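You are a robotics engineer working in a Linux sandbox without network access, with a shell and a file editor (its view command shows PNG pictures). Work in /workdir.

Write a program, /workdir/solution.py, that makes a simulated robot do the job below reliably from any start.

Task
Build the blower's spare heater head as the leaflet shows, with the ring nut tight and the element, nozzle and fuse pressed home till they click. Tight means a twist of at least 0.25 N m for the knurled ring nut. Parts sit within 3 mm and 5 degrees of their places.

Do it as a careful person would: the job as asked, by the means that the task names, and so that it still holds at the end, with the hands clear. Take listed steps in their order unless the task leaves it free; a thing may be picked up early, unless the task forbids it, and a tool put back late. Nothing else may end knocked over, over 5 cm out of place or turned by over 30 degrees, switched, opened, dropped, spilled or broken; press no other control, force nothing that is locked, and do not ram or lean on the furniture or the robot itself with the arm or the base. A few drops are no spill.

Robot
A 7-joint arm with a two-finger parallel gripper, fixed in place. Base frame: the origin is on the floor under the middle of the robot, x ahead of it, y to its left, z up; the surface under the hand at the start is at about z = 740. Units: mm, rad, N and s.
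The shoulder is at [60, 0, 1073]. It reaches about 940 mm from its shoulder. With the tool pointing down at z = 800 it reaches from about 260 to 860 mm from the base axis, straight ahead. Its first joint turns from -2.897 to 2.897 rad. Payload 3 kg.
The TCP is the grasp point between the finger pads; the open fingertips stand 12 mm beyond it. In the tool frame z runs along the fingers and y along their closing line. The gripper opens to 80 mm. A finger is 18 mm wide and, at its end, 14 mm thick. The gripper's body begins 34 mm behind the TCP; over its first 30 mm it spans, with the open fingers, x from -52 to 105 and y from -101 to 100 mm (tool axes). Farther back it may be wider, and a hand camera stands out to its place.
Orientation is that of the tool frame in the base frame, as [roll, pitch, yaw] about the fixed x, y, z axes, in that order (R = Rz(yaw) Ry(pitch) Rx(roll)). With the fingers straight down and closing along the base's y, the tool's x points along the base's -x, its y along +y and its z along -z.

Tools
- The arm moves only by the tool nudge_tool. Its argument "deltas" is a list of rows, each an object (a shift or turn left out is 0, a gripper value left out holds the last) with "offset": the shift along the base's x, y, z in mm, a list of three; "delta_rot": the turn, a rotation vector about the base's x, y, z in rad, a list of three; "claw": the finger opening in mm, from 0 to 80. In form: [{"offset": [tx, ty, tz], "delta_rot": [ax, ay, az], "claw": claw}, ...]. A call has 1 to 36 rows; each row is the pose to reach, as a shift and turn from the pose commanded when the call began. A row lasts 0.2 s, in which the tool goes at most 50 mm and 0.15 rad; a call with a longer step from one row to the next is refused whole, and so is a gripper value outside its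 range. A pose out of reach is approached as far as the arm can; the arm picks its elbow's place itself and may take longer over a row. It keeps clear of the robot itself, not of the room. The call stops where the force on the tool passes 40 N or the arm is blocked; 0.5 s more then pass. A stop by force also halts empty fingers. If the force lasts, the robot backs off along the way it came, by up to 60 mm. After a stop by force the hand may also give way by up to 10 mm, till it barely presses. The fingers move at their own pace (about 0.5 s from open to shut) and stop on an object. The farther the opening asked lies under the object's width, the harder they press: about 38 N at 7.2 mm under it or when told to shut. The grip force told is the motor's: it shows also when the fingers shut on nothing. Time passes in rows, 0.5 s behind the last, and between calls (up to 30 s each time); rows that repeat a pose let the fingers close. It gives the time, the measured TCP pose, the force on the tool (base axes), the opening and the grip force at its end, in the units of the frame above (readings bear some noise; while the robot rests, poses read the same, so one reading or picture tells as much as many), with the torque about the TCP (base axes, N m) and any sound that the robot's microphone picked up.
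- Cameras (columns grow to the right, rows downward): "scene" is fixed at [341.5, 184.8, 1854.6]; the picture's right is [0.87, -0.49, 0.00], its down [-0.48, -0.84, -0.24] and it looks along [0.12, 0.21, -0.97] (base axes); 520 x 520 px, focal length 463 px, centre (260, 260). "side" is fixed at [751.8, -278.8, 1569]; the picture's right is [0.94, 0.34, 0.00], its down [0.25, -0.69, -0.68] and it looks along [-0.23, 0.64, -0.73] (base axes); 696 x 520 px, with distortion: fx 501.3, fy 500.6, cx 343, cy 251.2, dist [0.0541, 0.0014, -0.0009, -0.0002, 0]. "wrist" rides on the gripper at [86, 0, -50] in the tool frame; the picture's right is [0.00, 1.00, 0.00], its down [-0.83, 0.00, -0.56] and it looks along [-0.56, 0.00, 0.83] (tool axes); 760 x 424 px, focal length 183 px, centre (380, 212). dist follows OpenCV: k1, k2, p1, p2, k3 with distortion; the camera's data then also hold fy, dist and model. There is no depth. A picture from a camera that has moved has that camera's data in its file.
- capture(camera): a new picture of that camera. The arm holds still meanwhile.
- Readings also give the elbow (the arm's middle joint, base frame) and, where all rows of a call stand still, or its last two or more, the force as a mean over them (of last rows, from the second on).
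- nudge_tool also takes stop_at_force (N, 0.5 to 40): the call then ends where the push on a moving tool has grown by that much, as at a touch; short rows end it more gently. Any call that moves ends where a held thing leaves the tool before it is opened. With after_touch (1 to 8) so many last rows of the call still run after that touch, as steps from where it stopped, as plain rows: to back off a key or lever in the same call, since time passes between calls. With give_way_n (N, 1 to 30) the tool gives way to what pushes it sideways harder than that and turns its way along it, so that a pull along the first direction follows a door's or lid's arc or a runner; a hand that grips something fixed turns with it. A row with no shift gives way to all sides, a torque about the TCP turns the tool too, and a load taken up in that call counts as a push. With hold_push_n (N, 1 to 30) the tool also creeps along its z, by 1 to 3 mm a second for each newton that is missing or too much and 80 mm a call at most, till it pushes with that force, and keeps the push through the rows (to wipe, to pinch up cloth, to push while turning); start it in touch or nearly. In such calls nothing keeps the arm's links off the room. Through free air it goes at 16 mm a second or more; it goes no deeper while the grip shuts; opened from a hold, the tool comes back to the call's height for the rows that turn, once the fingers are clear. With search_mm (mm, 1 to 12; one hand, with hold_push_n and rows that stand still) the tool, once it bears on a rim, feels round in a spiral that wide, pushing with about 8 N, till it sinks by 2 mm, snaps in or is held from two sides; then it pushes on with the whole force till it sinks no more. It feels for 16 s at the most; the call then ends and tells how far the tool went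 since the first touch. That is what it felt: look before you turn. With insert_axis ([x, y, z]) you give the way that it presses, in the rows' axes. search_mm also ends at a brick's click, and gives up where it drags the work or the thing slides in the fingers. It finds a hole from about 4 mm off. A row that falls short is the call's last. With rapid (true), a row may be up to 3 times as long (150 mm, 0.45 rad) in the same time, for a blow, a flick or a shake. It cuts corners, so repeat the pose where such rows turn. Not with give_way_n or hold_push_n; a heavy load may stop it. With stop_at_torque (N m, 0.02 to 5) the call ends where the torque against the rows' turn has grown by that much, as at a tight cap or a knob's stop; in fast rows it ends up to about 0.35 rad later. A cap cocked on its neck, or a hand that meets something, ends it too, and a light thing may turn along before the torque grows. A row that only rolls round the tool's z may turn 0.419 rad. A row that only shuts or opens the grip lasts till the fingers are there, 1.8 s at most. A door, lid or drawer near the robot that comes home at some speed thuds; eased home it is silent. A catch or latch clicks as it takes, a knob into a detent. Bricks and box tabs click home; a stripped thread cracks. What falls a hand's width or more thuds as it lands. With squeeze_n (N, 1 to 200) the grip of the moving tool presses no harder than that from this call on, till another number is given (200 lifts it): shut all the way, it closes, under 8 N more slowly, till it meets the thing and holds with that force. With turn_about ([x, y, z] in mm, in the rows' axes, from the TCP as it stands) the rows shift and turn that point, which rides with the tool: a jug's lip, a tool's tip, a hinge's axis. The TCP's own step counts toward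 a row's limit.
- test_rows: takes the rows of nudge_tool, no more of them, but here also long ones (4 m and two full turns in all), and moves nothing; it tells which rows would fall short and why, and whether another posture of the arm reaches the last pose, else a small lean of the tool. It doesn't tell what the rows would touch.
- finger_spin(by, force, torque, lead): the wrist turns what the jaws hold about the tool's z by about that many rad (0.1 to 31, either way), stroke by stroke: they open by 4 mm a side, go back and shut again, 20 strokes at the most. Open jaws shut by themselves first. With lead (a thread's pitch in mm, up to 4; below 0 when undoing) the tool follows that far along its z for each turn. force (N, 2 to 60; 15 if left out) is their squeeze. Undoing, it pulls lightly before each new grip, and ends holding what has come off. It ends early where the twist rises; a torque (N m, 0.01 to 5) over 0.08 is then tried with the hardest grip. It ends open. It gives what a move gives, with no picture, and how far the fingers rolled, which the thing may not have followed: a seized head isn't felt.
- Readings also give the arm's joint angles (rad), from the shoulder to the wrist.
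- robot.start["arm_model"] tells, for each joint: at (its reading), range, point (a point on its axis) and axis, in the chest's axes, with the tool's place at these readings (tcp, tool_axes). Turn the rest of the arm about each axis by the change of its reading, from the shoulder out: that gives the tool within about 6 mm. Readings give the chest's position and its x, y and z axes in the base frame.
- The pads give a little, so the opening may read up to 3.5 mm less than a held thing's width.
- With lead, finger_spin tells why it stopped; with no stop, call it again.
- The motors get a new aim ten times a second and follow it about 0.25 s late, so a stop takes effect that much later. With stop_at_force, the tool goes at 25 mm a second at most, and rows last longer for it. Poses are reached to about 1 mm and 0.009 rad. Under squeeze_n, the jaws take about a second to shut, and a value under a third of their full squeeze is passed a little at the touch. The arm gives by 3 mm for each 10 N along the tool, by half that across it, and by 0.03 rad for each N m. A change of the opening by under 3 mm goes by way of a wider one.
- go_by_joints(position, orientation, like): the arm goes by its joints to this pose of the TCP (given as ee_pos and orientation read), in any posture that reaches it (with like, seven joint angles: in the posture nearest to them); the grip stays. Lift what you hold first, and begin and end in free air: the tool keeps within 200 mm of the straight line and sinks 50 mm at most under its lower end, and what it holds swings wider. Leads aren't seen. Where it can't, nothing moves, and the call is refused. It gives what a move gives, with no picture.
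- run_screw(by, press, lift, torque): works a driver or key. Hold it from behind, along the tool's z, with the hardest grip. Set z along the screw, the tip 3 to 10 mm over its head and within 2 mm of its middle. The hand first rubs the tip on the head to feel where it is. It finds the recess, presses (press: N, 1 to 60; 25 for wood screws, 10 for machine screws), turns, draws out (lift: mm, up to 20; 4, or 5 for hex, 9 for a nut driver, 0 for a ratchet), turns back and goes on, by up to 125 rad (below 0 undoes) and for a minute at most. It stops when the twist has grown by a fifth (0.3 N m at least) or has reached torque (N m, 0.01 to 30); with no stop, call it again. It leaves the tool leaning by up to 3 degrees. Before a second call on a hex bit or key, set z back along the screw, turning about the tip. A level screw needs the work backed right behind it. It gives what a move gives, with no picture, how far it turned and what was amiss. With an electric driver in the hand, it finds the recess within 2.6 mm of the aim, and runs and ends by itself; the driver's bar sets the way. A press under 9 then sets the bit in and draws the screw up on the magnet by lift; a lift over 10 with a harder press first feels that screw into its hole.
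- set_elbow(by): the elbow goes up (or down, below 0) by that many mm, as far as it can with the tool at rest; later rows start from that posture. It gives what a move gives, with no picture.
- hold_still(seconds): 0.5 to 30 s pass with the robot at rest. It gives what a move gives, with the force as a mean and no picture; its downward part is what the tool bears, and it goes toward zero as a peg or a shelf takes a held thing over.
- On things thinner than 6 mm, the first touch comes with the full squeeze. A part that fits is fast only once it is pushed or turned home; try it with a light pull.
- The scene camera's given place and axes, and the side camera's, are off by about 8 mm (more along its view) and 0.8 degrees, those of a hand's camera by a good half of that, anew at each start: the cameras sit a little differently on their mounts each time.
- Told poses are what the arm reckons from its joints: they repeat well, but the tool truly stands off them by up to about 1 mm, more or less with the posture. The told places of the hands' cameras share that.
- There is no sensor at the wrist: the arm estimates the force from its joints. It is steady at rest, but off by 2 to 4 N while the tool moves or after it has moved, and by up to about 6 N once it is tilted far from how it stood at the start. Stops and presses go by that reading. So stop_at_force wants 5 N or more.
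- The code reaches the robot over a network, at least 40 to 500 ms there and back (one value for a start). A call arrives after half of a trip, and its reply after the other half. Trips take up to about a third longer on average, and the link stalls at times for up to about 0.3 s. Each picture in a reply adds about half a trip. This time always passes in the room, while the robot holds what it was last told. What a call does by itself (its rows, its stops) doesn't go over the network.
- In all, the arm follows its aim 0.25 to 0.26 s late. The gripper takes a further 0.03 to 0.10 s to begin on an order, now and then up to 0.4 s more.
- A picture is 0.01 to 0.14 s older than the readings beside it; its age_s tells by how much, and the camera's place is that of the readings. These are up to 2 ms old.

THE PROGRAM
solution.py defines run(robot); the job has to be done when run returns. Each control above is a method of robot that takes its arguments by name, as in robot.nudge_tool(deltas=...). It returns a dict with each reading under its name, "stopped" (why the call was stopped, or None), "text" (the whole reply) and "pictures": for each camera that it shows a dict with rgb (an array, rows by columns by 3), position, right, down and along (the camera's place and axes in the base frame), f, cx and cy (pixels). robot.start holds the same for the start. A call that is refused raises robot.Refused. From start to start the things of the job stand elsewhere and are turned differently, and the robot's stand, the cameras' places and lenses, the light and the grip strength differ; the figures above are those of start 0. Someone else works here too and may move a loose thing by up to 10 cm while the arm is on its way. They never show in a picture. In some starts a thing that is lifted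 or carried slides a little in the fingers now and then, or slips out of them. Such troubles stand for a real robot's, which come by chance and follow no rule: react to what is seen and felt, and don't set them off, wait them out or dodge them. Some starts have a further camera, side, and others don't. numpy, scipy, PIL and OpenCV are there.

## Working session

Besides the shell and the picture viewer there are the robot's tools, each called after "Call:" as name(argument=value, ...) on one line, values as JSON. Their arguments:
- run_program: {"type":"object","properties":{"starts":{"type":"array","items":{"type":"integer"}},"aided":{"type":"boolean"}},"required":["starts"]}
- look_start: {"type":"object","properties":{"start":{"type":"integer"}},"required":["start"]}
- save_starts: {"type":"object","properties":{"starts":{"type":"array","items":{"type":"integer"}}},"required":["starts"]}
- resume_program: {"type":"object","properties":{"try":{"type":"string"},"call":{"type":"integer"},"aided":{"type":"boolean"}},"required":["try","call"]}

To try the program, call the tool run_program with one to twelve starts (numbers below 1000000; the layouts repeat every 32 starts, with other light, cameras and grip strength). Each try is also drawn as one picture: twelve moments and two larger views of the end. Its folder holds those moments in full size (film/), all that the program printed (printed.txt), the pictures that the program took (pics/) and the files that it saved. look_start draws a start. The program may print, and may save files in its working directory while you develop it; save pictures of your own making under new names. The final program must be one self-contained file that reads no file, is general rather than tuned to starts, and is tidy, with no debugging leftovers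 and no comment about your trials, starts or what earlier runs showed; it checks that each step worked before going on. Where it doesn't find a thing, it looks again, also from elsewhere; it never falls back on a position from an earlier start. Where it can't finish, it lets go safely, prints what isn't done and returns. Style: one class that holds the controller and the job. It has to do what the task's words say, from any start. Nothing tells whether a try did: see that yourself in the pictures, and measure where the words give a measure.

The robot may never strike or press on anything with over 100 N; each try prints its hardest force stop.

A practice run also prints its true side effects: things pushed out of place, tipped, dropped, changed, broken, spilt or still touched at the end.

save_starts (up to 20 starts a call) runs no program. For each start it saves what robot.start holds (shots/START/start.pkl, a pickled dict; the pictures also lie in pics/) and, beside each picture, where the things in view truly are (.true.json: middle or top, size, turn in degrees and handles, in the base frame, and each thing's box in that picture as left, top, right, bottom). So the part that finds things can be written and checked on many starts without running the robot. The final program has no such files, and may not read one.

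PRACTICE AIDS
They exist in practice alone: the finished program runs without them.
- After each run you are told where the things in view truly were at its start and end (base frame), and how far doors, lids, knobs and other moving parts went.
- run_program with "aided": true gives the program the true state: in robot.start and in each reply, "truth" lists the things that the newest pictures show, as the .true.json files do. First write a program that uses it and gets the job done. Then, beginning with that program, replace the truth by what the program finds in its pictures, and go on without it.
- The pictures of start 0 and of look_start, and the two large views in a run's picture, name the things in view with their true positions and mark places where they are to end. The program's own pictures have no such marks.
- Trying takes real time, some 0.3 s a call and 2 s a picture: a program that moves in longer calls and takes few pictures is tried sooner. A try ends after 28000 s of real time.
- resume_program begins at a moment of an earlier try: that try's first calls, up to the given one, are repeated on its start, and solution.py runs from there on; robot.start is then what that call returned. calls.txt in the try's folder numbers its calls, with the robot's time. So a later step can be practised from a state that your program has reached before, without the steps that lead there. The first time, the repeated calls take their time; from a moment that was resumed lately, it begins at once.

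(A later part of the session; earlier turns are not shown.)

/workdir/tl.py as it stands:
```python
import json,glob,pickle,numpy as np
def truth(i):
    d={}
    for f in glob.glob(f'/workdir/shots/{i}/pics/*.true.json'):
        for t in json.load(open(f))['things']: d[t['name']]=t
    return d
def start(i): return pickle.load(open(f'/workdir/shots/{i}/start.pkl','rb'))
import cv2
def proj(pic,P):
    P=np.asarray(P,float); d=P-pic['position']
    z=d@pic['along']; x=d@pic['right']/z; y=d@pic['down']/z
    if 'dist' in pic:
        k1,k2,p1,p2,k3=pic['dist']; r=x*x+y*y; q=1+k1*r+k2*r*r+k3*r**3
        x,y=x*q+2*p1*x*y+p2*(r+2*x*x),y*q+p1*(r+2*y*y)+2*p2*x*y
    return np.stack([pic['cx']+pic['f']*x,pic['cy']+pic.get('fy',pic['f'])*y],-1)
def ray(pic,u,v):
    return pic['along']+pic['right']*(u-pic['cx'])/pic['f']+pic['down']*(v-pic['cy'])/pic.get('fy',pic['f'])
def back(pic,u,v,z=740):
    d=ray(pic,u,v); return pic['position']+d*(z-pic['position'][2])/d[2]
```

```bash
cd /workdir && cat src/i_work.py src/z_run.py
```

```text
    # ---- taking parts and setting them down

    def confirm(self, name, view, slack=1.0):
        """Measures a thing again in one view; False if it isn't where it was, None if the view can't tell.

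        A thing that was missed at this very place before, and then found there after all, just shows badly.
        """
        frame = self.things[name]
        found = self.fit(name, frame, [view], [slack, slack, 0.1, 1e-4, 1e-4, 0.004 * (name == "housing")])
        if found.count < (35 if name == "housing" else 20):
            return None
        if found.support > SEEN:
            self.put(name, found.frame)
            return True
        before, self.missed[name] = self.missed.get(name, np.inf), frame.p
        return None if np.linalg.norm(frame.p - before) < 4 else False

    def confirm_stack(self, top, view):
        """Measures the housing and a part on it again in one view; False unless that bears their place out."""
        seen = [self.confirm("housing", view, 1.5)]
        if top != "housing":
            seen.append(self.confirm(top, view, 0.4 if seen[0] else 1.5))
        if seen == [None, True]:
            self.follow_part(top)
        return True in seen and False not in seen

    def follow_part(self, name):
        """Shifts the housing to where a part on it has just been measured."""
        measured, base = self.things[name], self.things["housing"]
        self.put("housing", pose(base.p + (measured.p - self.seat(name).p) * [1, 1, 0], base.R))
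        self.things[name] = measured

    def height_of(self, name, views):
        """The height of a fitted part's foot on the housing, or None if the views don't show it."""
        spread = [0.5, 0.5, 2, 1e-4, 1e-4, 1e-4]
        found = max((self.fit(name, lifted(self.seat(name), by), views, spread) for by in (0, 5)),
                    key=lambda other: other.support)
        return found.frame.p[2] - self.things["housing"].p[2] if found.support > SEEN else None

    def take(self, name, grasp):
        """Grips a part and lifts it, unless it has moved or is missed."""
        hand, opening = compose(inverse(grasp.frame), grasp.tool), self.approach_opening(name)
        self.things[name] = grasp.frame
        rise = 60.0
        if self.on_stack(name, grasp.frame):
            rise = max(rise, self.seat(name, FITTINGS[name].mouth + 25).p[2] - grasp.frame.p[2])
        if not self.travel(lifted(grasp.tool, rise), opening) or self.confirm(name, self.glance()) is False:
            return
        tool = compose(self.things[name], hand)
        self.line(lifted(tool, rise))
        if self.line(tool, 5.0, stop_at_force=7):
            self.set_fingers(0.0, squeeze_n=200)
        if not self.holds(name):
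            self.set_fingers(opening)
            self.shift(rise * UP, 10.0)
            return
        grip = compose(inverse(self.tool), self.things[name])
        axis = unit(grip.R[:, 2] * [1, 0, 1])
        self.held, self.grip = name, pose(grip.p * [1, 0, 1], rot(swing(grip.R[:, 2], axis)) @ grip.R)
        self.grip_view, self.grip_width = None, self.width
        del self.things[name]
        self.shift(rise * UP, 6.0)
        if self.keeps_hold(self.glance()) and not self.on_stack(name, grasp.frame) and self.dangles(grip):
            self.lower(compose(self.tool, self.grip).p[2] - grasp.frame.p[2])

    def dangles(self, grip):
        """Whether the held part has slid so far from that grip that only its end is left between the fingers."""
        return np.linalg.norm(self.grip.p - grip.p) > 8 and inverse(self.grip).p[2] > SHAPES[self.held].waist[1][1]

    def shove(self, name):
        """Pushes or rolls a part along the table toward a freer spot; False if there is no way to."""
        plan = self.plan_shove(name)
        if plan and self.travel(lifted(plan.tool, 60), 0.0) and self.confirm(name, self.glance()) is not False:
            if plan.rolls:
                self.line(lifted(plan.tool, 6), 5.0, stop_at_force=5)
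                self.shift(-8 * UP, 1.0, stop_at_force=5, free=False)
                self.shift(plan.run * plan.way, 4.0, stop_at_force=15, free=False)
            elif self.line(plan.tool, 5.0, stop_at_force=5):
                self.shift(plan.run * plan.way, 4.0, stop_at_force=6)
                self.shift(-4 * plan.way)
            self.last_seen[name] = self.things.pop(name).p + plan.moved * plan.way
            self.shift(60 * UP, 10.0)
        return plan is not None

    def relocate(self, name):
        """Takes a part any way that the hand can and sets it down on a free spot; False if there is no way to."""
        grasp = self.plan_handling(name)
        if grasp:
            self.take(name, grasp)
            if self.held:
                self.set_down()
        return grasp is not None

    def pick_up(self, name, views, tries):
        """Takes a part so that it can be fitted, or else brings it to where that is easier."""
        loose = not self.on_stack(name, self.things[name])
        if loose and tries % 4 == 3 and self.shove(name):
            return
        known = name != "element" or tilt_of(self.things[name]) < 0.6 or self.find_pins(views)
        grasp = known and self.plan_grasp(name)
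        if grasp:
            self.take(name, grasp)
        elif not (self.relocate(name) or loose and self.shove(name)):
            self.last_seen[name] = self.things.pop(name).p

    def keeps_hold(self, view):
        """Measures how the held part sits in the fingers, or notes that it is gone."""
        if self.loaded():
            self.measure_grip(view)
            return True
        self.note_loss()
        return False

    def note_loss(self):
        """The part has left the fingers: it is to be looked for below them."""
        name, frame, self.held = self.held, compose(self.tool, self.grip), None
        print(f"The {name} has slipped out of the fingers.")
        self.last_seen[name] = frame.p
        if self.on_stack(name, frame):
            self.things[name] = self.perches(name)[0]
        self.set_fingers(self.approach_opening(name))

    def let_go(self, rise):
        """Opens the fingers and rises clear of the part."""
        name = self.held
        self.shift(max(self.tool.p[2] - self.aim.p[2] - 0.5, 0) * UP, free=False)
        self.things[name], self.held = compose(self.tool, self.grip), None
        self.set_fingers(FITTINGS[name].width + 9)
        self.shift(rise * UP, 12.0)

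    def lower(self, by):
        """Lowers the held part by about that much, till it touches, and lets go."""
        if self.shift((6 - by) * UP, 5.0, stop_at_force=6, free=False):
            self.shift(-8 * UP, 1.0, stop_at_force=5, free=False)
        self.let_go(60.0)

    def set_down(self):
        """Puts the held part down on a free spot."""
        for _ in range(3):
            tool = self.plan_rest()
            if tool is None:
                break
            arrived = self.travel(lifted(tool, 45))
            if not self.keeps_hold(self.glance()):
                return
            if arrived:
                below = (np.vstack([self.load(), hand_points(self.width)]) @ self.tool.R[2]).min()
                return self.lower(self.tool.p[2] + below - TABLE_Z)
        raise RuntimeError(f"the {self.held} can't be set down")

    # ---- putting parts on

    def foot(self):
        """Where the held part's foot is, from its place on the housing."""
        return compose(self.tool, self.grip).p - self.seat(self.held, 0).p

    def line_up(self):
        """Brings the held part over its place and measures both; gives the part's pose there, or None."""
        name, fitting = self.held, FITTINGS[self.held]
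        turns, inspected = self.turns(name), False
        for _ in range(5):
            tools, cost = self.placings(name, self.grip, turns)
            cost += 0.25 * np.array([np.linalg.norm(rot_vector(tool.R @ self.aim.R.T)) for tool in tools])
            if not np.isfinite(cost.min()):
                return None
            turn = turns[cost.argmin()]
            arrived = self.travel(compose(turned(self.seat(name, fitting.mouth + 32), turn), inverse(self.grip)))
            view = self.glance()
            if not self.keeps_hold(view):
                return None
            if arrived and (self.confirm_stack(fitting.on, view) or inspected):
                part = turned(self.seat(name, 0), turn)
                if fitting.on != "housing":
                    part.p = at_height(self.things[fitting.on].p, part.p[2])
                if gap(compose(self.tool, self.grip), lifted(part, fitting.mouth + 32)) < 12:
                    return part
            else:
                self.inspect("housing")
                inspected = True
        return None

    def sink(self, height, step, axis=None):
        """Lowers the held part's foot to that height, steering it toward the point `axis`; False if it catches."""
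        by = (height - self.foot()[2]) * UP
        if axis is not None:
            off = (axis - compose(self.tool, self.grip).p)[:2]
            by[:2] = unit(off) * max(0.7 * np.linalg.norm(off) - 0.12, 0)
        return self.shift(by, step, stop_at_force=5, free=False) and self.foot()[2] < height + 1.2

    def feed(self, part):
        """Feeds the held part down as far as a firm grip may, feeling round where it catches; False if it sticks."""
        name, fitting, snaps = self.held, FITTINGS[self.held], self.snaps
        end = fitting.firm or self.release_height(name, self.grip)
        self.line(compose(lifted(part, fitting.mouth + 14), inverse(self.grip)), 5.0, stop_at_force=8)
        pecks, peck = iter(PIN_PECKS if name == "element" else PECKS), np.zeros(3)
        while self.foot()[2] > end + 1.2 and self.loaded() and not (fitting.click and self.snaps > snaps):
            if not self.sink(max(self.foot()[2] - 4, end), 1.0, part.p + peck):
                before, peck = peck, next(pecks, None)
                if peck is None:
                    return False
                now, change = compose(self.aim, self.grip), peck - before
                now = pose(now.p + at_height(change, self.tool.p[2] - self.aim.p[2] + 2), now.R @ rot_z(change[2]))
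                self.line(compose(now, inverse(self.grip)), 2.0)
        return self.loaded()

    def press(self, force, way):
        """Pushes down in small steps, no harder than `force` and no farther than `way`; True if something clicks."""
        snaps, end = self.snaps, self.tool.p[2] - way
        while self.snaps == snaps and self.tool.p[2] - self.aim.p[2] < force / 2.5 and self.tool.p[2] > end:
            self.shift(-UP, free=False)
        self.shift(-UP, free=False)
        return self.snaps > snaps

    def insert(self):
        """Puts the held part on the housing; True if it is seen to have gone home."""
        name, fitting, snaps = self.held, FITTINGS[self.held], self.snaps
        part = self.line_up()
        if part is None:
            return False
        done = self.feed(part)
        if done and fitting.click:
            done = self.snaps > snaps or self.press(fitting.click, self.foot()[2] - fitting.seat.p[2] + 4)
        elif done and fitting.release < fitting.firm:
            self.set_fingers(0.0, squeeze_n=2)
            if self.sink(fitting.firm - 20, 1.5):
                self.sink(fitting.release, 3.0)
        rise = fitting.mouth + 25 - self.foot()[2]
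        if not done:
            if not self.loaded():
                self.note_loss()
            self.shift(rise * UP, 4.0, free=False)
            return False
        self.let_go(rise)
        self.things[name] = self.resting(name)
        view = self.glance()
        self.confirm("housing", view)
        return bool(self.confirm(name, view, 0.6))

    def clicks_missing(self, *more):
        """How many of the fitted parts, and of those named, should have clicked home but aren't."""
        return sum(FITTINGS[name].click > 0 for name in [*self.fitted, *more]) - self.snaps + self.pops

    def is_home(self, name):
        """Whether a part, as last measured, has gone down into its place and, if it clicks, was heard to."""
        frame = self.things[name]
        return (self.on_stack(name, frame) and abs(frame.p[2] - self.resting(name).p[2]) < 5 and tilt_of(frame) < 0.08
                and not (FITTINGS[name].click and self.clicks_missing(name) > 0))

    def poke(self, name):
        """Presses a fitted part home again with a fingertip."""
        top, options = self.seat(name).p + SHAPES[name].length * UP, []
        for lean, opening, tip in (((0.7, 0.0, (-9, 0, 12)), (-0.6, 0.0, (9, 0, 12))) if name == "fuse" else
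                                   ((0.0, 60.0, (0, 39.5, 12)),)):
            options += [pose(top - R @ tip, R) for R in (tool_axes(side, lean) for side in TURNS)]
        inside = ["guard"] * (name == "element")
        cost = self.awkwardness([lifted(tool, 4) for tool in options], (0, 45), opening, skip=inside,
                                close=[part for part in ["housing", *self.fitted] if part not in inside])
        if np.isfinite(cost.min()):
            hand = compose(inverse(self.things["housing"]), options[cost.argmin()])
            arrived = self.travel(lifted(options[cost.argmin()], 45), opening)
            if arrived and self.confirm("housing", self.glance()) is not False:
                self.line(lifted(compose(self.things["housing"], hand), 5), 3.0, stop_at_force=5)
                self.press(FITTINGS[name].click, 9.0)
                self.shift(45 * UP, 5.0)

    def secure(self):
        """Presses home again whatever was heard to come loose."""
        within_reach = [name for name in self.fitted
                        if FITTINGS[name].click and (name != "element" or "nozzle" not in self.fitted)]
        for name in within_reach[::-1] * 2:
            if self.clicks_missing() > 0:
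                print(f"Something has come loose: pressing the {name} home again.")
                self.poke(name)
        if self.clicks_missing() > 0:
            raise RuntimeError("a part has come loose and can't be pressed home again")

    def fit_part(self, name):
        """Takes a part and puts it on, gripping it anew or finding it again as often as that needs."""
        spots, failures = [], 0
        for _ in range(40):
            if self.held is None:
                views = self.inspect(name)
                if self.is_home(name):
                    break
                if self.clicks_missing() > 0 and not self.on_stack(name, self.things[name]):
                    self.secure()
                tries = sum(np.linalg.norm(spot - self.things[name].p) < 15 for spot in spots)
                if tries > 11:
                    raise RuntimeError(f"the hand can't get at the {name}")
                spots, failures = spots + [self.things[name].p], 0
                self.pick_up(name, views, tries)
            elif not np.isfinite(self.placings(name, self.grip, self.turns(name))[1].min()) or (
                    failures >= 2 and self.rests(name, self.grip)):
                self.set_down()
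            elif self.insert():
                break
            else:
                spots, failures = [], failures + 1
        else:
            raise RuntimeError(f"the {name} can't be put on")
        self.things[name] = self.resting(name)
        self.fitted.append(name)
        self.secure()

    # ---- the ring nut

    def nut_hand(self, plan, side):
        """The hand's pose at that side of a stroke, which follows the thread."""
        return lifted(self.nut_hold(plan.hold, side), (side - plan.last) / np.pi)

    def turn_hand(self, plan, start, end, step=0.12, **options):
        """Takes the hand round the tower from one side to another; False if it was stopped."""
        sides = np.linspace(start, end, 2 + int(abs(end - start) / step))[1:]
        return self.send([self.nut_hand(plan, side) for side in [*sides, end]], **options)

    def stroke(self, plan):
        """One turn of the nut with a light grip, which slips before it can drag the housing."""
        self.raise_elbow()
        self.set_fingers(0.0, squeeze_n=12)
        done = self.holds("nut") and self.turn_hand(plan, plan.first, plan.last, free=False)
        self.set_fingers(76.0)
        return done and self.turn_hand(plan, plan.last, plan.first, 0.14)

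    def wrench(self, plan):
        """A twist with the hardest grip, bearing down on the housing; True if the nut stands firm against it.

        The torque shows in how far the arm lags behind its aim. A weak grip is levered open by the knurls instead.
        """
        self.set_fingers(0.0, squeeze_n=200)
        height, start, torques, widths = self.aim.p[2] - 2.5, self.tool, [0.0, 0.0], []
        self.shift(-2.5 * UP, free=False)
        for side in np.arange(plan.first - 0.04, max(plan.first - 0.7, plan.last - 0.01), -0.04):
            goal = self.nut_hold(plan.hold, side)
            self.line(pose(at_height(goal.p, height), goal.R), free=False)
            torques.append((plan.first - side + rot_vector(self.tool.R @ start.R.T)[2] - 0.006) / 0.03)
            widths.append(self.width)
            firm = self.holds("nut") and (np.mean(torques[-3:]) > FIRM or self.width > min(widths) + 1.1)
            if firm:
                break
        self.shift(2.5 * UP, free=False)
        self.set_fingers(76.0)
        self.turn_hand(plan, side, plan.first)
        return firm

    def reach_nut(self, plan, inspected):
        """Brings the open fingers down round the nut; False if the housing isn't where it was."""
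        if not (self.travel(lifted(self.nut_hand(plan, plan.first), 130), 76.0)
                and (self.confirm_stack("guard", self.glance()) or inspected)
                and self.line(lifted(self.nut_hand(plan, plan.first), 12), 5.0, stop_at_force=8)):
            return False
        self.confirm_stack("guard", self.glance())
        return self.line(self.nut_hand(plan, plan.first), 5.0, stop_at_force=8)

    def run_down(self, plan):
        """Turns the nut down its thread till it takes a firm twist, and takes it once more; False if it doesn't."""
        left = np.pi * (self.things["nut"].p[2] - self.seat("nut").p[2])
        while left > -10 and self.stroke(plan):
            left -= plan.first - plan.last
            if left < 1 and self.wrench(plan) and self.wrench(plan):
                return True
        return False

    def tighten(self):
        """Screws the nut down, and makes sure by feel and by its height that it is tight."""
        for attempt in range(5):
            plan = self.plan_strokes()
            if plan is None:
                raise RuntimeError("the hand can't get at the ring nut")
            firm = self.reach_nut(plan, attempt > 0) and self.run_down(plan)
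            self.shift(max(self.seat("nut").p[2] + 150 - self.aim.p[2], 0) * UP, 12.0)
            self.confirm("guard", self.glance(), 3.0)
            self.follow_part("guard")
            height = self.height_of("nut", self.inspect("housing"))
            self.things["nut"] = self.seat("nut", height or NUT_REST)
            self.secure()
            if firm and height and height < FITTINGS["nut"].seat.p[2] + 1.5:
                return
        raise RuntimeError("the ring nut can't be tightened")

    # ---- the job

    def slide_housing(self, goal):
        """Slides the bare housing along the table to that place by its neck."""
        frame = self.things["housing"]
        hands = [pose(TOWER + 70 * UP, tool_axes(side)) for side in TURNS]
        cost = sum(self.awkwardness([compose(pose(p, frame.R), hand) for hand in hands], (0, 60), 64.0, ["housing"])
                   for p in np.linspace(frame.p, goal, 3))
        hand = hands[cost.argmin()]
        if not (np.isfinite(cost.min()) and self.travel(lifted(compose(frame, hand), 60), 64.0)
                and self.confirm("housing", self.glance(), 1.5) is not False):
            return
        if self.line(compose(self.things["housing"], hand), 5.0, stop_at_force=7):
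            self.set_fingers(0.0, squeeze_n=200)
            self.shift(at_height(goal - self.things["housing"].p, 0), 5.0, free=False)
            self.set_fingers(64.0)
            self.put("housing", compose(self.tool, inverse(hand)))
        self.shift(60 * UP, 10.0)

    def arrange_housing(self):
        """Draws the housing nearer if the hand couldn't work at it where it stands."""
        for _ in range(3):
            goal = self.plan_housing()
            if goal is None:
                return
            for name in self.in_the_way("housing", goal - self.things["housing"].p):
                self.inspect(name)
                self.relocate(name)
            self.slide_housing(goal)
            self.inspect("housing")

    def check(self):
        """A last look, which also takes the hand clear."""
        views = self.inspect("housing")
        for name in ("nut", "nozzle", "fuse"):
            height = self.height_of(name, views)
            if height and abs(height - FITTINGS[name].seat.p[2]) > 3:
                raise RuntimeError(f"the {name} isn't in its place")
        self.secure()

    def build(self):
        """The job's steps in the leaflet's order."""
        self.first_look()
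        self.survey()
        self.arrange_housing()
        for name in FITTINGS:
            self.fit_part(name)
            self.done.append(name)
            if name == "nut":
                self.tighten()
                self.done.append("tightening")
        self.check()
        self.done.append("last check")

    def withdraw(self):
        """Sets down what is held, opens the hand and takes it up out of the way."""
            if self.held is not None:
                self.set_down()
            if self.held is not None:
                self.shift((TABLE_Z - self.aim.p[2]) * UP, 5.0, stop_at_force=5, free=False)
                self.let_go(60.0)
            self.set_fingers(max(self.opening, self.width))
            self.travel(lifted(self.aim, np.clip(1050 - self.aim.p[2], 0, 150)))

    def work(self):
        """Does the job, or lets go safely and tells what is left of it."""
        try:
            self.build()
            print("The heater head is built.")
        except Exception as trouble:
            self.withdraw()
            left = [step for step in (*FITTINGS, "tightening", "last check") if step not in self.done]
            print(f"Stopped because {trouble}. Not done: {', '.join(left)}.")


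def run(robot):
    HeaterHead(robot).work()
```

```bash
cd /workdir && cat dev/t65.py; sed -n 1,145p src/b2_arm.py; cat dev/lib.py | head -80
```

```text
exec(open('/workdir/dev/lib.py').read())
for run,n,q0 in (('049_start149',422,[-0.07,0.1,0.03,2.71,-2.27,0.63,-0.33]),('049_start155',573,[-1.62,-0.76,2.24,2.92,0.55,-0.56,-2.27])):
    job=state(run,n); job.joints=np.array(q0); job.fitted.append('fuse')
    def shift(by,*a,**k):
        p=np.linspace(job.aim.p,job.aim.p+by,17); job.joints=job.follow(p,np.tile(job.aim.R,(17,1,1)),job.joints,True)[-1]; job.aim=job.tool=pose(p[-1],job.aim.R); print('shift',by,job.joints)
    job.shift=shift; job.swing_joints=lambda goal,q,m: print('swing to',q) or setattr(job,'joints',q) or True; job.raise_elbow=lambda: None
    t=time.time(); print(job.back_out(),time.time()-t)
    job.ride=lambda r,o=None: print('ride',len(r)) or setattr(job,'tool',r[-1]) or True; job.glance=lambda: 'view'
    spot=job.middle('housing'); print(job.look_at(spot,175,job.bearing(spot)+2.0,0.5))


# ---------------------------------------------------------------- the hand and the arm

def hand_solids(opening):
    """The gripper with its fingers, cable box and camera, in the tool frame."""
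    solids = [block([0, 0, -47], [20.5, 101, 13]), block([0, 0, -84], [28, 101, 24]),
              block([-39.1, 0, -59], [11.1, 20, 21]),
              block([92.3, 0, -60.5], [9.5, 13, 11.5], [0, -0.597, 0]),
              block([55, 0, -77.5], [26, 7, 7], [0, -0.443, 0])]
    for s in (-1, 1):
        solids += [block([0, s * (opening / 2 + 7), 1], [9, 7, 11]),
                   block([0, s * (opening / 2 + 15), -22], [10.5, 12, 12])]
    return solids


def hand_points(opening):
    """Points on the hand's surface, in the tool frame."""
    points = []
    for solid in hand_solids(opening):
        cells = grid(*(np.linspace(-1, 1, 2 + int(h // 7)) for h in solid.half))
        points.append(cells[np.abs(cells).max(1) == 1] * solid.half @ solid.R.T + solid.p)
    return np.vstack(points)


def make_arm(start):
    """Joint axes and enclosing spheres (link, centre, radius) at the starting posture."""
    model = start["arm_model"]
    chest = np.array(start["chest position"], float)
    point, axis = np.array(model["point"]) + chest, unit(np.array(model["axis"], float))
    tcp = np.array(model["tcp"]) + chest
    R = Rotation.from_matrix(np.array(model["tool_axes"]).T).as_matrix()
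    wrist, forearm, pitch = point[5], axis[4], axis[5]
    spheres = [(3, point[3], 85), (5, wrist, 56)]
    spheres += [(4, wrist - back * forearm + side * pitch, radius) for back, side, radius in
                ((320, 0, 66), (255, 0, 62), (200, 30, 62), (135, 65, 50), (70, 80, 52), (0, 45, 58), (0, 85, 60))]
    spheres += [(6, tcp - back * R[:, 2], 52) for back in (140, 175, 210, 250)]
    links, centres, radii = map(np.array, zip(*spheres))
    return Record(at=np.array(model["at"]), range=np.array(model["range"]), point=point, axis=axis, tcp=tcp, R=R,
                  links=links, centres=centres, radii=radii.astype(float), shoulder=point[0],
                  cross=np.cross(np.eye(3), axis[:, None, :]))


def link_motions(arm, q):
    """How each link has turned and shifted from the starting posture, for many postures."""
    R, t, turns, shifts = np.eye(3), np.zeros(3), [], []
    for k, angle in enumerate((q - arm.at).T[..., None, None]):
        step = np.eye(3) + np.sin(angle) * arm.cross[k] + (1 - np.cos(angle)) * (arm.cross[k] @ arm.cross[k])
        t = t + (R @ (arm.point[k] - step @ arm.point[k])[..., None])[..., 0]
        R = R @ step
        turns.append(R)
        shifts.append(t)
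    return np.stack(turns, 1), np.stack(shifts, 1)


def tool_poses(arm, q):
    R, t = link_motions(arm, q)
    return R[:, 6] @ arm.tcp + t[:, 6], R[:, 6] @ arm.R


def arm_spheres(arm, q):
    R, t = link_motions(arm, q)
    return np.einsum("nsij,sj->nsi", R[:, arm.links], arm.centres) + t[:, arm.links]


def solve_arm(arm, q, p, R, rounds=5, drifting=False):
    """Postures near q that reach the tool poses with the elbow up, and by how much they miss.

    With `drifting` the elbow goes wherever the joints move least, as it does when the arm follows rows.
    """
    low, high = arm.range.T
    weight = np.array([1, 1, 1 if drifting else 0.25, 1, 1, 1, 1])
    for k in range(rounds + 1):
        turns, shifts = link_motions(arm, q)
        tcp = turns[:, 6] @ arm.tcp + shifts[:, 6]
        error = np.hstack([(p - tcp) / 400, rot_vector(R @ (turns[:, 6] @ arm.R).swapaxes(1, 2))])
        if k == rounds:
            return q, 400 * np.linalg.norm(error, axis=1)
        axes = np.einsum("nkij,kj->nki", turns, arm.axis)
        points = np.einsum("nkij,kj->nki", turns, arm.point) + shifts
        J = np.concatenate([np.cross(axes, tcp[:, None] - points) / 400, axes], 2).swapaxes(1, 2)
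        settle = np.zeros_like(q)
        settle[:, 2] = -0.125 * np.sin(2 * q[:, 2]) * (k < rounds - 2 and not drifting)
        wanted = error - (J @ settle[..., None])[..., 0]
        JW = J * weight
        step = settle + (JW.swapaxes(1, 2) @ np.linalg.solve(
            JW @ J.swapaxes(1, 2) + 1e-3 * np.eye(6), wanted[..., None]))[..., 0]
        q = np.clip(q + step / np.maximum(np.abs(step).max(1, keepdims=True) / 0.5, 1), low, high)


def joint_room(arm, q):
    """The least distance of any joint from its limits; a nearly straight elbow counts as a limit."""
    low, high = arm.range.T.copy()
    low[3] = 0.55
    return np.minimum(q - low, high - q).min(-1)


def settle_arm(arm, q, p, R, rounds):
    """Postures near q for the tool poses and their room to the joint limits (-1 where the pose is out of reach)."""
    q, miss = solve_arm(arm, q, p, R, rounds)
    return q, np.where((miss < 1) & (np.abs(q[:, 2]) < 0.3), joint_room(arm, q), -1)


def to_polar(arm, p, R):
    """Tool poses as bearing, radius, height, lean (a level rotation vector) and twist."""
    d = p - arm.shoulder
    bearing = np.arctan2(d[..., 1], d[..., 0])
    axis = np.cross(-UP, R[..., 2])
    lean = unit(axis) * np.arctan2(np.linalg.norm(axis, axis=-1), -R[..., 2, 2])[..., None]
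    upright = rot(-lean) @ R @ TOOL_DOWN
    middle = -arm.range[6].mean()
    twist = wrap(np.arctan2(upright[..., 1, 0], upright[..., 0, 0]) - bearing - middle) + middle
    lean = (rot_z(-bearing) @ lean[..., None])[..., 0]
    return np.stack([bearing, np.hypot(d[..., 0], d[..., 1]), p[..., 2], lean[..., 0], lean[..., 1], twist], -1)


def from_polar(arm, c):
    """The reverse of `to_polar`."""
    flat = c.reshape(-1, 6)
    p = at_height(arm.shoulder, 0) + flat[:, 1:2] * heading(flat[:, 0]) + flat[:, 2:3] * UP
    R = rot_z(flat[:, 0]) @ rot(flat[:, 3:] * [1, 1, 0]) @ rot_z(flat[:, 5]) @ TOOL_DOWN
    return p.reshape(c.shape[:-1] + (3,)), R.reshape(c.shape[:-1] + (3, 3))


def postures(arm, p, R):
    """Postures for tool poses and their room to the joint limits (-1 where the pose is out of reach).

    They are those that the arm comes to from an easy upright one, unless a flipped wrist does much better.
    """
    goal = to_polar(arm, p, R)
    easy = goal * [1, 0, 0, 0, 0, 1] + [0, 480, 1000, 0, 0, 0]
    q = np.tile([0.0, 0.0, 0.0, 2.2, 0.0, 0.94, 0.0], (len(p), 1))
    q[:, 0], q[:, 6] = goal[:, 0], -goal[:, 5]
    for t in (0, 0.25, 0.5, 0.75):
        q, _ = solve_arm(arm, q, *from_polar(arm, easy + t * (goal - easy)), rounds=2)
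    q, slack = settle_arm(arm, q, p, R, 8)
    for side in (-1, 1):
        poor = np.flatnonzero((slack < 0.2) & (R[:, 2, 2] > -0.85))
        if len(poor):
            seed = np.tile([0.0, 0.7, 0.0, 1.8, 2.1 * side, 0.9, 0.4 * side], (len(poor), 1))
            seed[:, 0] = goal[poor, 0]
            other, room = settle_arm(arm, seed, p[poor], R[poor], 14)
            better = room > slack[poor] + 0.1
            q[poor[better]], slack[poor[better]] = other[better], room[better]
    return q, slack
import sys,glob,pickle,time; sys.path.insert(0,'/workdir')
exec(compile(''.join(open(f).read() for f in sorted(glob.glob('/workdir/src/[a-i]*_*.py'))),'/workdir/dev/all.py','exec'))
open('/workdir/dev/all.py','w').write(''.join(open(f).read() for f in sorted(glob.glob('/workdir/src/[a-i]*_*.py'))))
import tl
np.set_printoptions(precision=2,suppress=True,linewidth=170)
SHORT={'heater housing':'housing','mica sleeve':'sleeve','diffuser disc':'disc','ribbed guard':'guard','heating element':'element','knurled ring nut':'nut','copper nozzle':'nozzle','thermal fuse':'fuse','heater leaflet':'leaflet','element board':'eboard','guard board':'gboard'}
def short(T): return {SHORT.get(k,k):v for k,v in T.items()}
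class Stub:
    def __init__(s,start): s.start=start
def shot_view(job,s):
    v=make_view(s['pic']); v.tool=pose(s['ee_pos'],Rotation.from_euler('xyz',s['orientation']).as_matrix())
    v.free=hand_mask(v,job.mount,s['width']); mount_camera([v],job.mount); v.tone=table_tone(v,job.table_points(20.)); v.rgb=s['pic']['rgb']; v.truth=short(s.get('truth',{})); v.n=s.get('n')
    return v
def load(run,n=None):
    d=pickle.load(open(glob.glob(f'/workdir/runs/{run}')[0]+'/shots.pkl','rb'))
    job=HeaterHead(Stub(d['start'])); job.first_look()
    V=[shot_view(job,s) for s in d['shots'][:n] if s['cam']=='wrist']
    return job,V,d
def sheet(ims,cols,name='a'):
    h=max(i.shape[0] for i in ims); w=max(i.shape[1] for i in ims)
    ims=[np.pad(i,((0,h-i.shape[0]),(0,w-i.shape[1]),(0,0))) for i in ims]; ims+=[ims[0]*0]*(-len(ims)%cols)
    cv2.imwrite(f'/workdir/v/{name}.png',np.vstack([np.hstack(ims[r:r+cols]) for r in range(0,len(ims),cols)])[:,:,::-1])
def survey_set(i):
    """calibrated survey views of layout i, with truth"""
    import os
    f=f'/workdir/dev/cache_{i}.pkl'
    run=f'018_start{i}' if i<12 else f'019_start{i}'
    job,V,d=load(run)
    if os.path.exists(f): job.mount=pose(*pickle.load(open(f,'rb'))); mount_camera(V,job.mount)
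    else:
        job.mount=calibrate(V,job.mount,job.table_points(1.5)); pickle.dump((job.mount.p,job.mount.R),open(f,'wb'))
    T=short(tl.truth(i)); T.update(short(d['truth']))
    return job,V,T
def crop(v,c,half,size=130,img=None):
    u=project(v,np.array(c,float)); s=half*v.K[0,0]/max((c-v.o)@v.A[:,2],1)
    M=np.array([[size/2/s,0,size/2-u[0]*size/2/s],[0,size/2/s,size/2-u[1]*size/2/s]])
    return cv2.warpAffine(v.rgb if img is None else img,M,(size,size),flags=cv2.INTER_CUBIC),M
def nearest_free(V,c,n):
    ok=[v for v in V if sample(v.free,project(v,np.array(c,float))[None])[0]>.9]
    return sorted(ok,key=lambda v:np.linalg.norm(v.o-c))[:n]
LONG={'element board':'eboard','guard board':'gboard'}
def centre(name,f):
    if name=='leaflet': return f.p+f.R@[94,0,133]
    if 'board' in name: return f.p+[0,0,17 if name[0]=='e' else 15]
    if name=='housing': return f.p+[0,0,38]
    return f.p+f.R[:,2]*SHAPES[name].length/2
def error(name,f,T):
    t=T.get(LONG.get(name,name))
    if t is None: return np.zeros(3),0.
    e=centre(name,f)-t['centre']
    if hasattr(SHAPES[name],'length'): return e,np.degrees(tilt_of(f))-t['tilt']
    return e,np.degrees(wrap(yaw_of(f)-np.radians(t['yaw']+90*(name=='leaflet'))))
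def overlay(v,name,f,half,size=260,solids=()):
    im,M=crop(v,centre(name,f),half,size); im=np.clip(im*(110/max(np.median(im),30)),0,255).astype(np.uint8)
    P,_=outline(SHAPES[name],f,v,solids)
    for u in project(v,P)@M[:,:2].T+M[:,2]: cv2.circle(im,tuple(int(k*8) for k in u),6,(255,0,255),-1,cv2.LINE_AA,3)
    return im
def old(job,run):
    out=[]
    for s in pickle.load(open(f'/workdir/runs/{run}_start1/shots.pkl','rb'))['shots']:
        s=dict(s,ee_pos=s['p'],orientation=Rotation.from_matrix(s['R']).as_euler('xyz')); s['width']=s.get('width') or 80.
        out.append(shot_view(job,s)); out[-1].tag=s['tag']
    return out
def true_pose(name,t):
    return pose(at_height(t['centre'],t['foot_top_z'][0]),rot_z(np.radians(t['yaw'])))
def crisp_at(v,P,Tn):
    px=project(v,P); n=unit(project(v,P+Tn)-px)[:,::-1]*[1,-1]
    return edge_profiles(v,px,n,np.array([0.]))[:,0]
def hough(S,cases,rs,zs,half=1.2):
    """edge vote for rims (near and far half apart) and for upright silhouettes"""
    out=np.zeros((3,len(zs),len(rs))); Z,Rr=np.meshgrid(zs,rs,indexing='ij'); n=0
    for f,W in cases:
        for v in W:
            eye=(v.o-f.p)@f.R; a0=np.arctan2(eye[1],eye[0]); n+=1
            for k,angs in enumerate((np.linspace(-1.5,1.5,13),np.pi+np.linspace(-1.5,1.5,13))):
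                for a in a0+angs:
                    P=(Rr.reshape(-1,1)*heading(a)+Z.reshape(-1,1)*UP)@f.R.T+f.p
                    out[k]+=crisp_at(v,P,f.R@heading(a+np.pi/2)).reshape(Z.shape)/13
            for s in (-1,1):
                P=(Rr.reshape(-1,1)*heading(a0+s*np.arccos(Rr.ravel()/np.hypot(*eye[:2])))+Z.reshape(-1,1)*UP)@f.R.T+f.p
```

```bash
cd /workdir && sed -n '535,560p' runs/050_start155/calls.txt | cut -c1-330; ls runs/050_start155; grep -h "swing_joints False" runs/04[79]_*/log.txt | wc -l;  grep -h "swing_joints True" runs/04[79]_*/log.txt | wc -l; grep -c "swing_joints False" runs/04[79]_*/log.txt
```

```text
535 1046.6 s nudge_tool
536 1047.7 s nudge_tool
537 1050.6 s nudge_tool
538 1051.8 s hold_still
539 1052.0 s capture
540 1053.4 s hold_still
541 1057.6 s nudge_tool
542 1059.3 s nudge_tool
543 1062.6 s hold_still
544 1062.7 s capture
545 1066.3 s nudge_tool
546 1072.9 s go_by_joints
547 1074.8 s nudge_tool
548 1076.0 s hold_still
549 1076.2 s capture
550 1083.9 s nudge_tool
551 1085.6 s go_by_joints
552 1086.8 s hold_still
553 1087.0 s capture
554 1097.0 s nudge_tool
555 1098.3 s go_by_joints
556 1099.5 s hold_still
557 1099.7 s capture
558 1101.8 s nudge_tool
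559 1103.6 s nudge_tool
560 1105.5 s nudge_tool
calls.txt
film
film.png
log.txt
pics
printed.txt
solution.py
14
565
runs/047_start138/log.txt:0
runs/047_start139/log.txt:0
runs/047_start140/log.txt:0
runs/047_start141/log.txt:0
runs/047_start142/log.txt:0
runs/047_start143/log.txt:1
runs/047_start144/log.txt:1
runs/047_start146/log.txt:2
runs/047_start147/log.txt:0
runs/047_start177/log.txt:2
runs/049_start148/log.txt:0
runs/049_start149/log.txt:0
runs/049_start150/log.txt:0
runs/049_start151/log.txt:4
runs/049_start152/log.txt:1
runs/049_start153/log.txt:0
runs/049_start154/log.txt:1
runs/049_start155/log.txt:2
runs/049_start156/log.txt:0
runs/049_start157/log.txt:0
```

```bash
cd /workdir && sed -n '80,140p' dev/lib.py; grep -h "change_posture" runs/04[79]_*/log.txt | awk '{print $3,$4}' | sort | uniq -c; grep -n -B1 -A1 "swing_joints False" runs/04[79]_*/log.txt | cut -c1-170 | head -70
```

```text
                P=(Rr.reshape(-1,1)*heading(a0+s*np.arccos(Rr.ravel()/np.hypot(*eye[:2])))+Z.reshape(-1,1)*UP)@f.R.T+f.p
                out[2]+=crisp_at(v,P,f.R[:,2]).reshape(Z.shape)/2
    return out/n
def peaks(m,rs,zs,n=5):
    k=np.flatnonzero(m==cv2.dilate(m,np.ones((9,9)))); k=k[np.argsort(-m.flat[k])[:n]]
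    return ' '.join(f'({rs[i%len(rs)]:.1f},{zs[i//len(rs)]:.1f}:{100*m.flat[i]:.0f})' for i in k)
def world(i):
    """job with things placed from the survey (layouts < 22) or from the truth"""
    job=HeaterHead(Stub(tl.start(i)))
    if i<22: job.table,job.things=pickle.load(open(f'/workdir/dev/world_{i}.pkl','rb')); return job
    job.first_look(); T=short(tl.truth(i))
    for name in SHAPES:
        t=T.get(LONG.get(name,name))
        if t is None: continue
        y=np.radians(t['yaw'])
        if name=='leaflet': job.things[name]=pose(at_height(t['centre'],740)-94*heading(y+np.pi/2),rot_z(y+np.pi/2))
        elif name in FITTINGS and t['tilt']>45:
            R=rot_z(y)@rot([0,np.pi/2,0]); job.things[name]=pose(np.array(t['centre'])-R[:,2]*SHAPES[name].length/2,R)
        elif name in FITTINGS: job.things[name]=pose(np.array(t['centre'])-UP*(SHAPES[name].length/2-(t['tilt']>3)*3),rot_z(y))
        else: job.things[name]=pose(at_height(t['centre'],740),rot_z(y))
    if 'leaflet' not in job.things: job.things['leaflet']=compose(job.table,pose([130,300,0]))
    return job
def shots(run,keep=None):
    """views of a traced run with their notes"""
    d=pickle.load(open(glob.glob(f'/workdir/runs/{run}')[0]+'/shots.pkl','rb')); out=[]
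    job=HeaterHead(Stub(d['start']))
    S=[s for s in d['shots'] if 'notes' in s]
    if keep: S=[s for i,s in enumerate(S) if keep(S,i)]
    for s in S:
        N=s['notes']; v=make_view(s['pic']); v.rgb=s['pic']['rgb']; v.tool=pose(s['ee_pos'],Rotation.from_euler('xyz',s['orientation']).as_matrix())
        v.mount=pose(*N[-1]['mount']); v.width=s['width']; v.free=hand_mask(v,v.mount,v.width); mount_camera([v],v.mount); v.notes=N; v.n=s['n']; v.truth=short(s['truth']); v.held=N[0]['held']
        v.grip=N[0]['grip'] and pose(*N[0]['grip']); v.things={k:pose(*f) for k,f in N[-1]['things'].items()}; v.fitted=N[-1]['fitted']
        out.append(v)
    return out
def first_grips(runs):
    out={}
    for r in runs:
        last=None
        for v in shots(r):
            if v.held and v.held!=last: out.setdefault(v.held,[]).append(v)
            last=v.held
    return out
def state(run,n):
    """job as it was at the last noted picture up to call n"""
    d=pickle.load(open(glob.glob(f'/workdir/runs/{run}')[0]+'/shots.pkl','rb'))
    job=HeaterHead(Stub(d['start'])); s=[s for s in d['shots'] if 'notes' in s and s['n']<=n][-1]; N=s['notes'][-1]
    job.things={k:pose(*f) for k,f in N['things'].items()}; job.fitted=N['fitted']; job.held=N['held']; job.grip=N['grip'] and pose(*N['grip']); job.mount=pose(*N['mount']); job.last_seen=dict(N.get('last_seen',{}))
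    job.tool=job.aim=pose(s['ee_pos'],Rotation.from_euler('xyz',s['orientation']).as_matrix()); job.width=s['width']; job.truth=short(s['truth'])
    if 'table' in N: job.table=pose(*N['table'])
    else:
        job.first_look(); V=[shot_view(job,s) for s in d['shots'][:8]]
        job.table=find_table(V,job.table.p,yaw_of(job.table)+np.radians(np.arange(-2,2.1,0.5)),30,4.0)
    return job
def why(job,tools,lifts,opening,skip=(),close=()):
    p,R=np.array([t.p for t in tools]),np.array([t.R for t in tools]); pts=p[:,None]+hand_points(opening)@R.swapaxes(1,2)
    solids=job.obstacles([*skip,*close]); near=[s for n in close for s in placed(job.things[n],SHAPES[n].solids)]
    hn=np.min([clearance(near,pts+l*UP) for l in np.linspace(0,lifts[-1],4)],0); hs=np.min([clearance(solids,pts+l*UP) for l in np.linspace(0,lifts[-1],4)],0)
    q,sl=postures(job.arm,p,R); ar=clearance(solids+near,arm_spheres(job.arm,q),job.arm.radii)
    return hn,hs,ar,sl,q
def cases(*files):
    for f in files:
    138 change_posture False
      7 change_posture True
runs/047_start143/log.txt-207-   >> 404 749.6 ['the forearm leant on something, up to 7 N']
runs/047_start143/log.txt:208: 404  749.6 swing_joints False q[ 0.11  1.02 -0.64  1.51 -0.78  0.22 -1.44]
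runs/047_start143/log.txt-209-   >> 405 750.9 ['out of reach, approached as far as the arm can: row 1', 'the forearm leant on something, up to 7 N']
--
runs/047_start144/log.txt-128- 217  370.6 insert nut False c1
runs/047_start144/log.txt:129: 218  375.9 swing_joints False q[ 0.33  0.7   0.7   1.57 -0.22  1.11 -1.85]
runs/047_start144/log.txt-130-   >> 219 377.2 ['out of reach, approached as far as the arm can: row 1']
--
runs/047_start146/log.txt-34-  83  179.7 take sleeve True c3.6 w32.2 q[ 1.46  1.18 -0.16  0.91  0.05  0.82 -1.14]
runs/047_start146/log.txt:35:  84  186.8 swing_joints False q[ 1.99  1.09 -0.79  1.78 -0.6   1.45 -0.78]
runs/047_start146/log.txt-36-   >> 85 188.6 ['out of reach, approached as far as the arm can: row 1']
--
runs/047_start146/log.txt-108- 203  410.7 inspect nut [553.1 316.6 751.2] y0.0 t0.0 sup 0.66 
runs/047_start146/log.txt:109: 204  416.2 swing_joints False q[ 1.72  0.98 -1.11  2.24 -0.92 -0.02 -0.93]
runs/047_start146/log.txt-110-   >> 205 418.4 ['out of reach, approached as far as the arm can: row 1']
--
runs/047_start177/log.txt-213- 433  880.0 take fuse True c0.3 w14.9 q[0.41 1.15 0.21 0.97 0.66 1.35 1.05]
runs/047_start177/log.txt:214: 435  908.1 swing_joints False q[ 0.49  0.83  0.71  1.77 -1.76  1.11 -0.95]
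runs/047_start177/log.txt-215-   >> 436 909.9 ['out of reach, approached as far as the arm can: row 1']
--
runs/047_start177/log.txt-231- 457  940.5 insert fuse True c3
runs/047_start177/log.txt:232: 457  940.5 swing_joints False q[ 0.85  0.71  0.26  1.76 -1.52  0.87 -0.93]
runs/047_start177/log.txt-233- 459  952.3 swing_joints True q[ 0.85  0.31  0.04  2.33 -0.56  0.45 -1.51]
--
runs/049_start151/log.txt-198- 389  904.8 take fuse True c0.4 w14.8 q[0.05 0.77 0.04 1.64 1.54 0.52 1.06]
runs/049_start151/log.txt:199: 390  911.5 swing_joints False q[0.04 0.01 0.02 2.25 1.31 0.57 1.34]
runs/049_start151/log.txt:200: 391  913.9 swing_joints False q[ 0.01 -0.33  0.02  2.46  1.14  0.64  1.53]
runs/049_start151/log.txt-201- 391  913.9 change_posture False q[ 0.01 -0.33  0.02  2.46  1.14  0.64  1.53]
runs/049_start151/log.txt:202: 393  932.3 swing_joints False q[ 0.27  0.45  0.61  2.28 -1.93  0.81 -0.72]
runs/049_start151/log.txt-203-   >> 394 933.9 ['out of reach, approached as far as the arm can: row 1']
--
runs/049_start151/log.txt-220- 413  964.1 insert fuse True c3
runs/049_start151/log.txt:221: 413  964.1 swing_joints False q[ 0.52  0.42  0.36  2.26 -1.9   0.73 -0.67]
runs/049_start151/log.txt-222- 415  972.4 swing_joints True q[ 0.52  0.06  0.12  2.7  -0.72  0.35 -1.39]
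--
runs/049_start152/log.txt-130- 237  426.2 swing_joints True q[ 0.03  0.98  0.1   1.5  -0.59 -0.07 -2.72]
runs/049_start152/log.txt:131: 238  430.8 swing_joints False q[ 1.23  0.57 -0.62  1.84 -0.42  0.22 -2.12]
runs/049_start152/log.txt-132-   >> 239 432.0 ['out of reach, approached as far as the arm can: row 1']
--
runs/049_start154/log.txt-101- 183  344.5 inspect nut [ 533.7 -245.6  758.2] y10.6 t15.2 sup 0.52 
runs/049_start154/log.txt:102: 184  348.9 swing_joints False q[ 0.55  0.66 -0.81  2.26 -1.05  0.62 -0.58]
runs/049_start154/log.txt-103-   >> 185 350.4 ['out of reach, approached as far as the arm can: row 1']
--
runs/049_start155/log.txt-241- 539 1051.8 take fuse True c0.3 w15.0 q[-0.02  0.62 -0.01  1.9   1.94  0.45  0.79]
runs/049_start155/log.txt:242: 540 1056.2 swing_joints False q[-0.01 -0.   -0.    2.27  1.4   0.41  1.39]
runs/049_start155/log.txt:243: 541 1058.0 swing_joints False q[-0.05 -0.35  0.01  2.5   1.15  0.47  1.66]
runs/049_start155/log.txt-244- 541 1058.0 change_posture False q[-0.05 -0.35  0.01  2.5   1.15  0.47  1.66]
```

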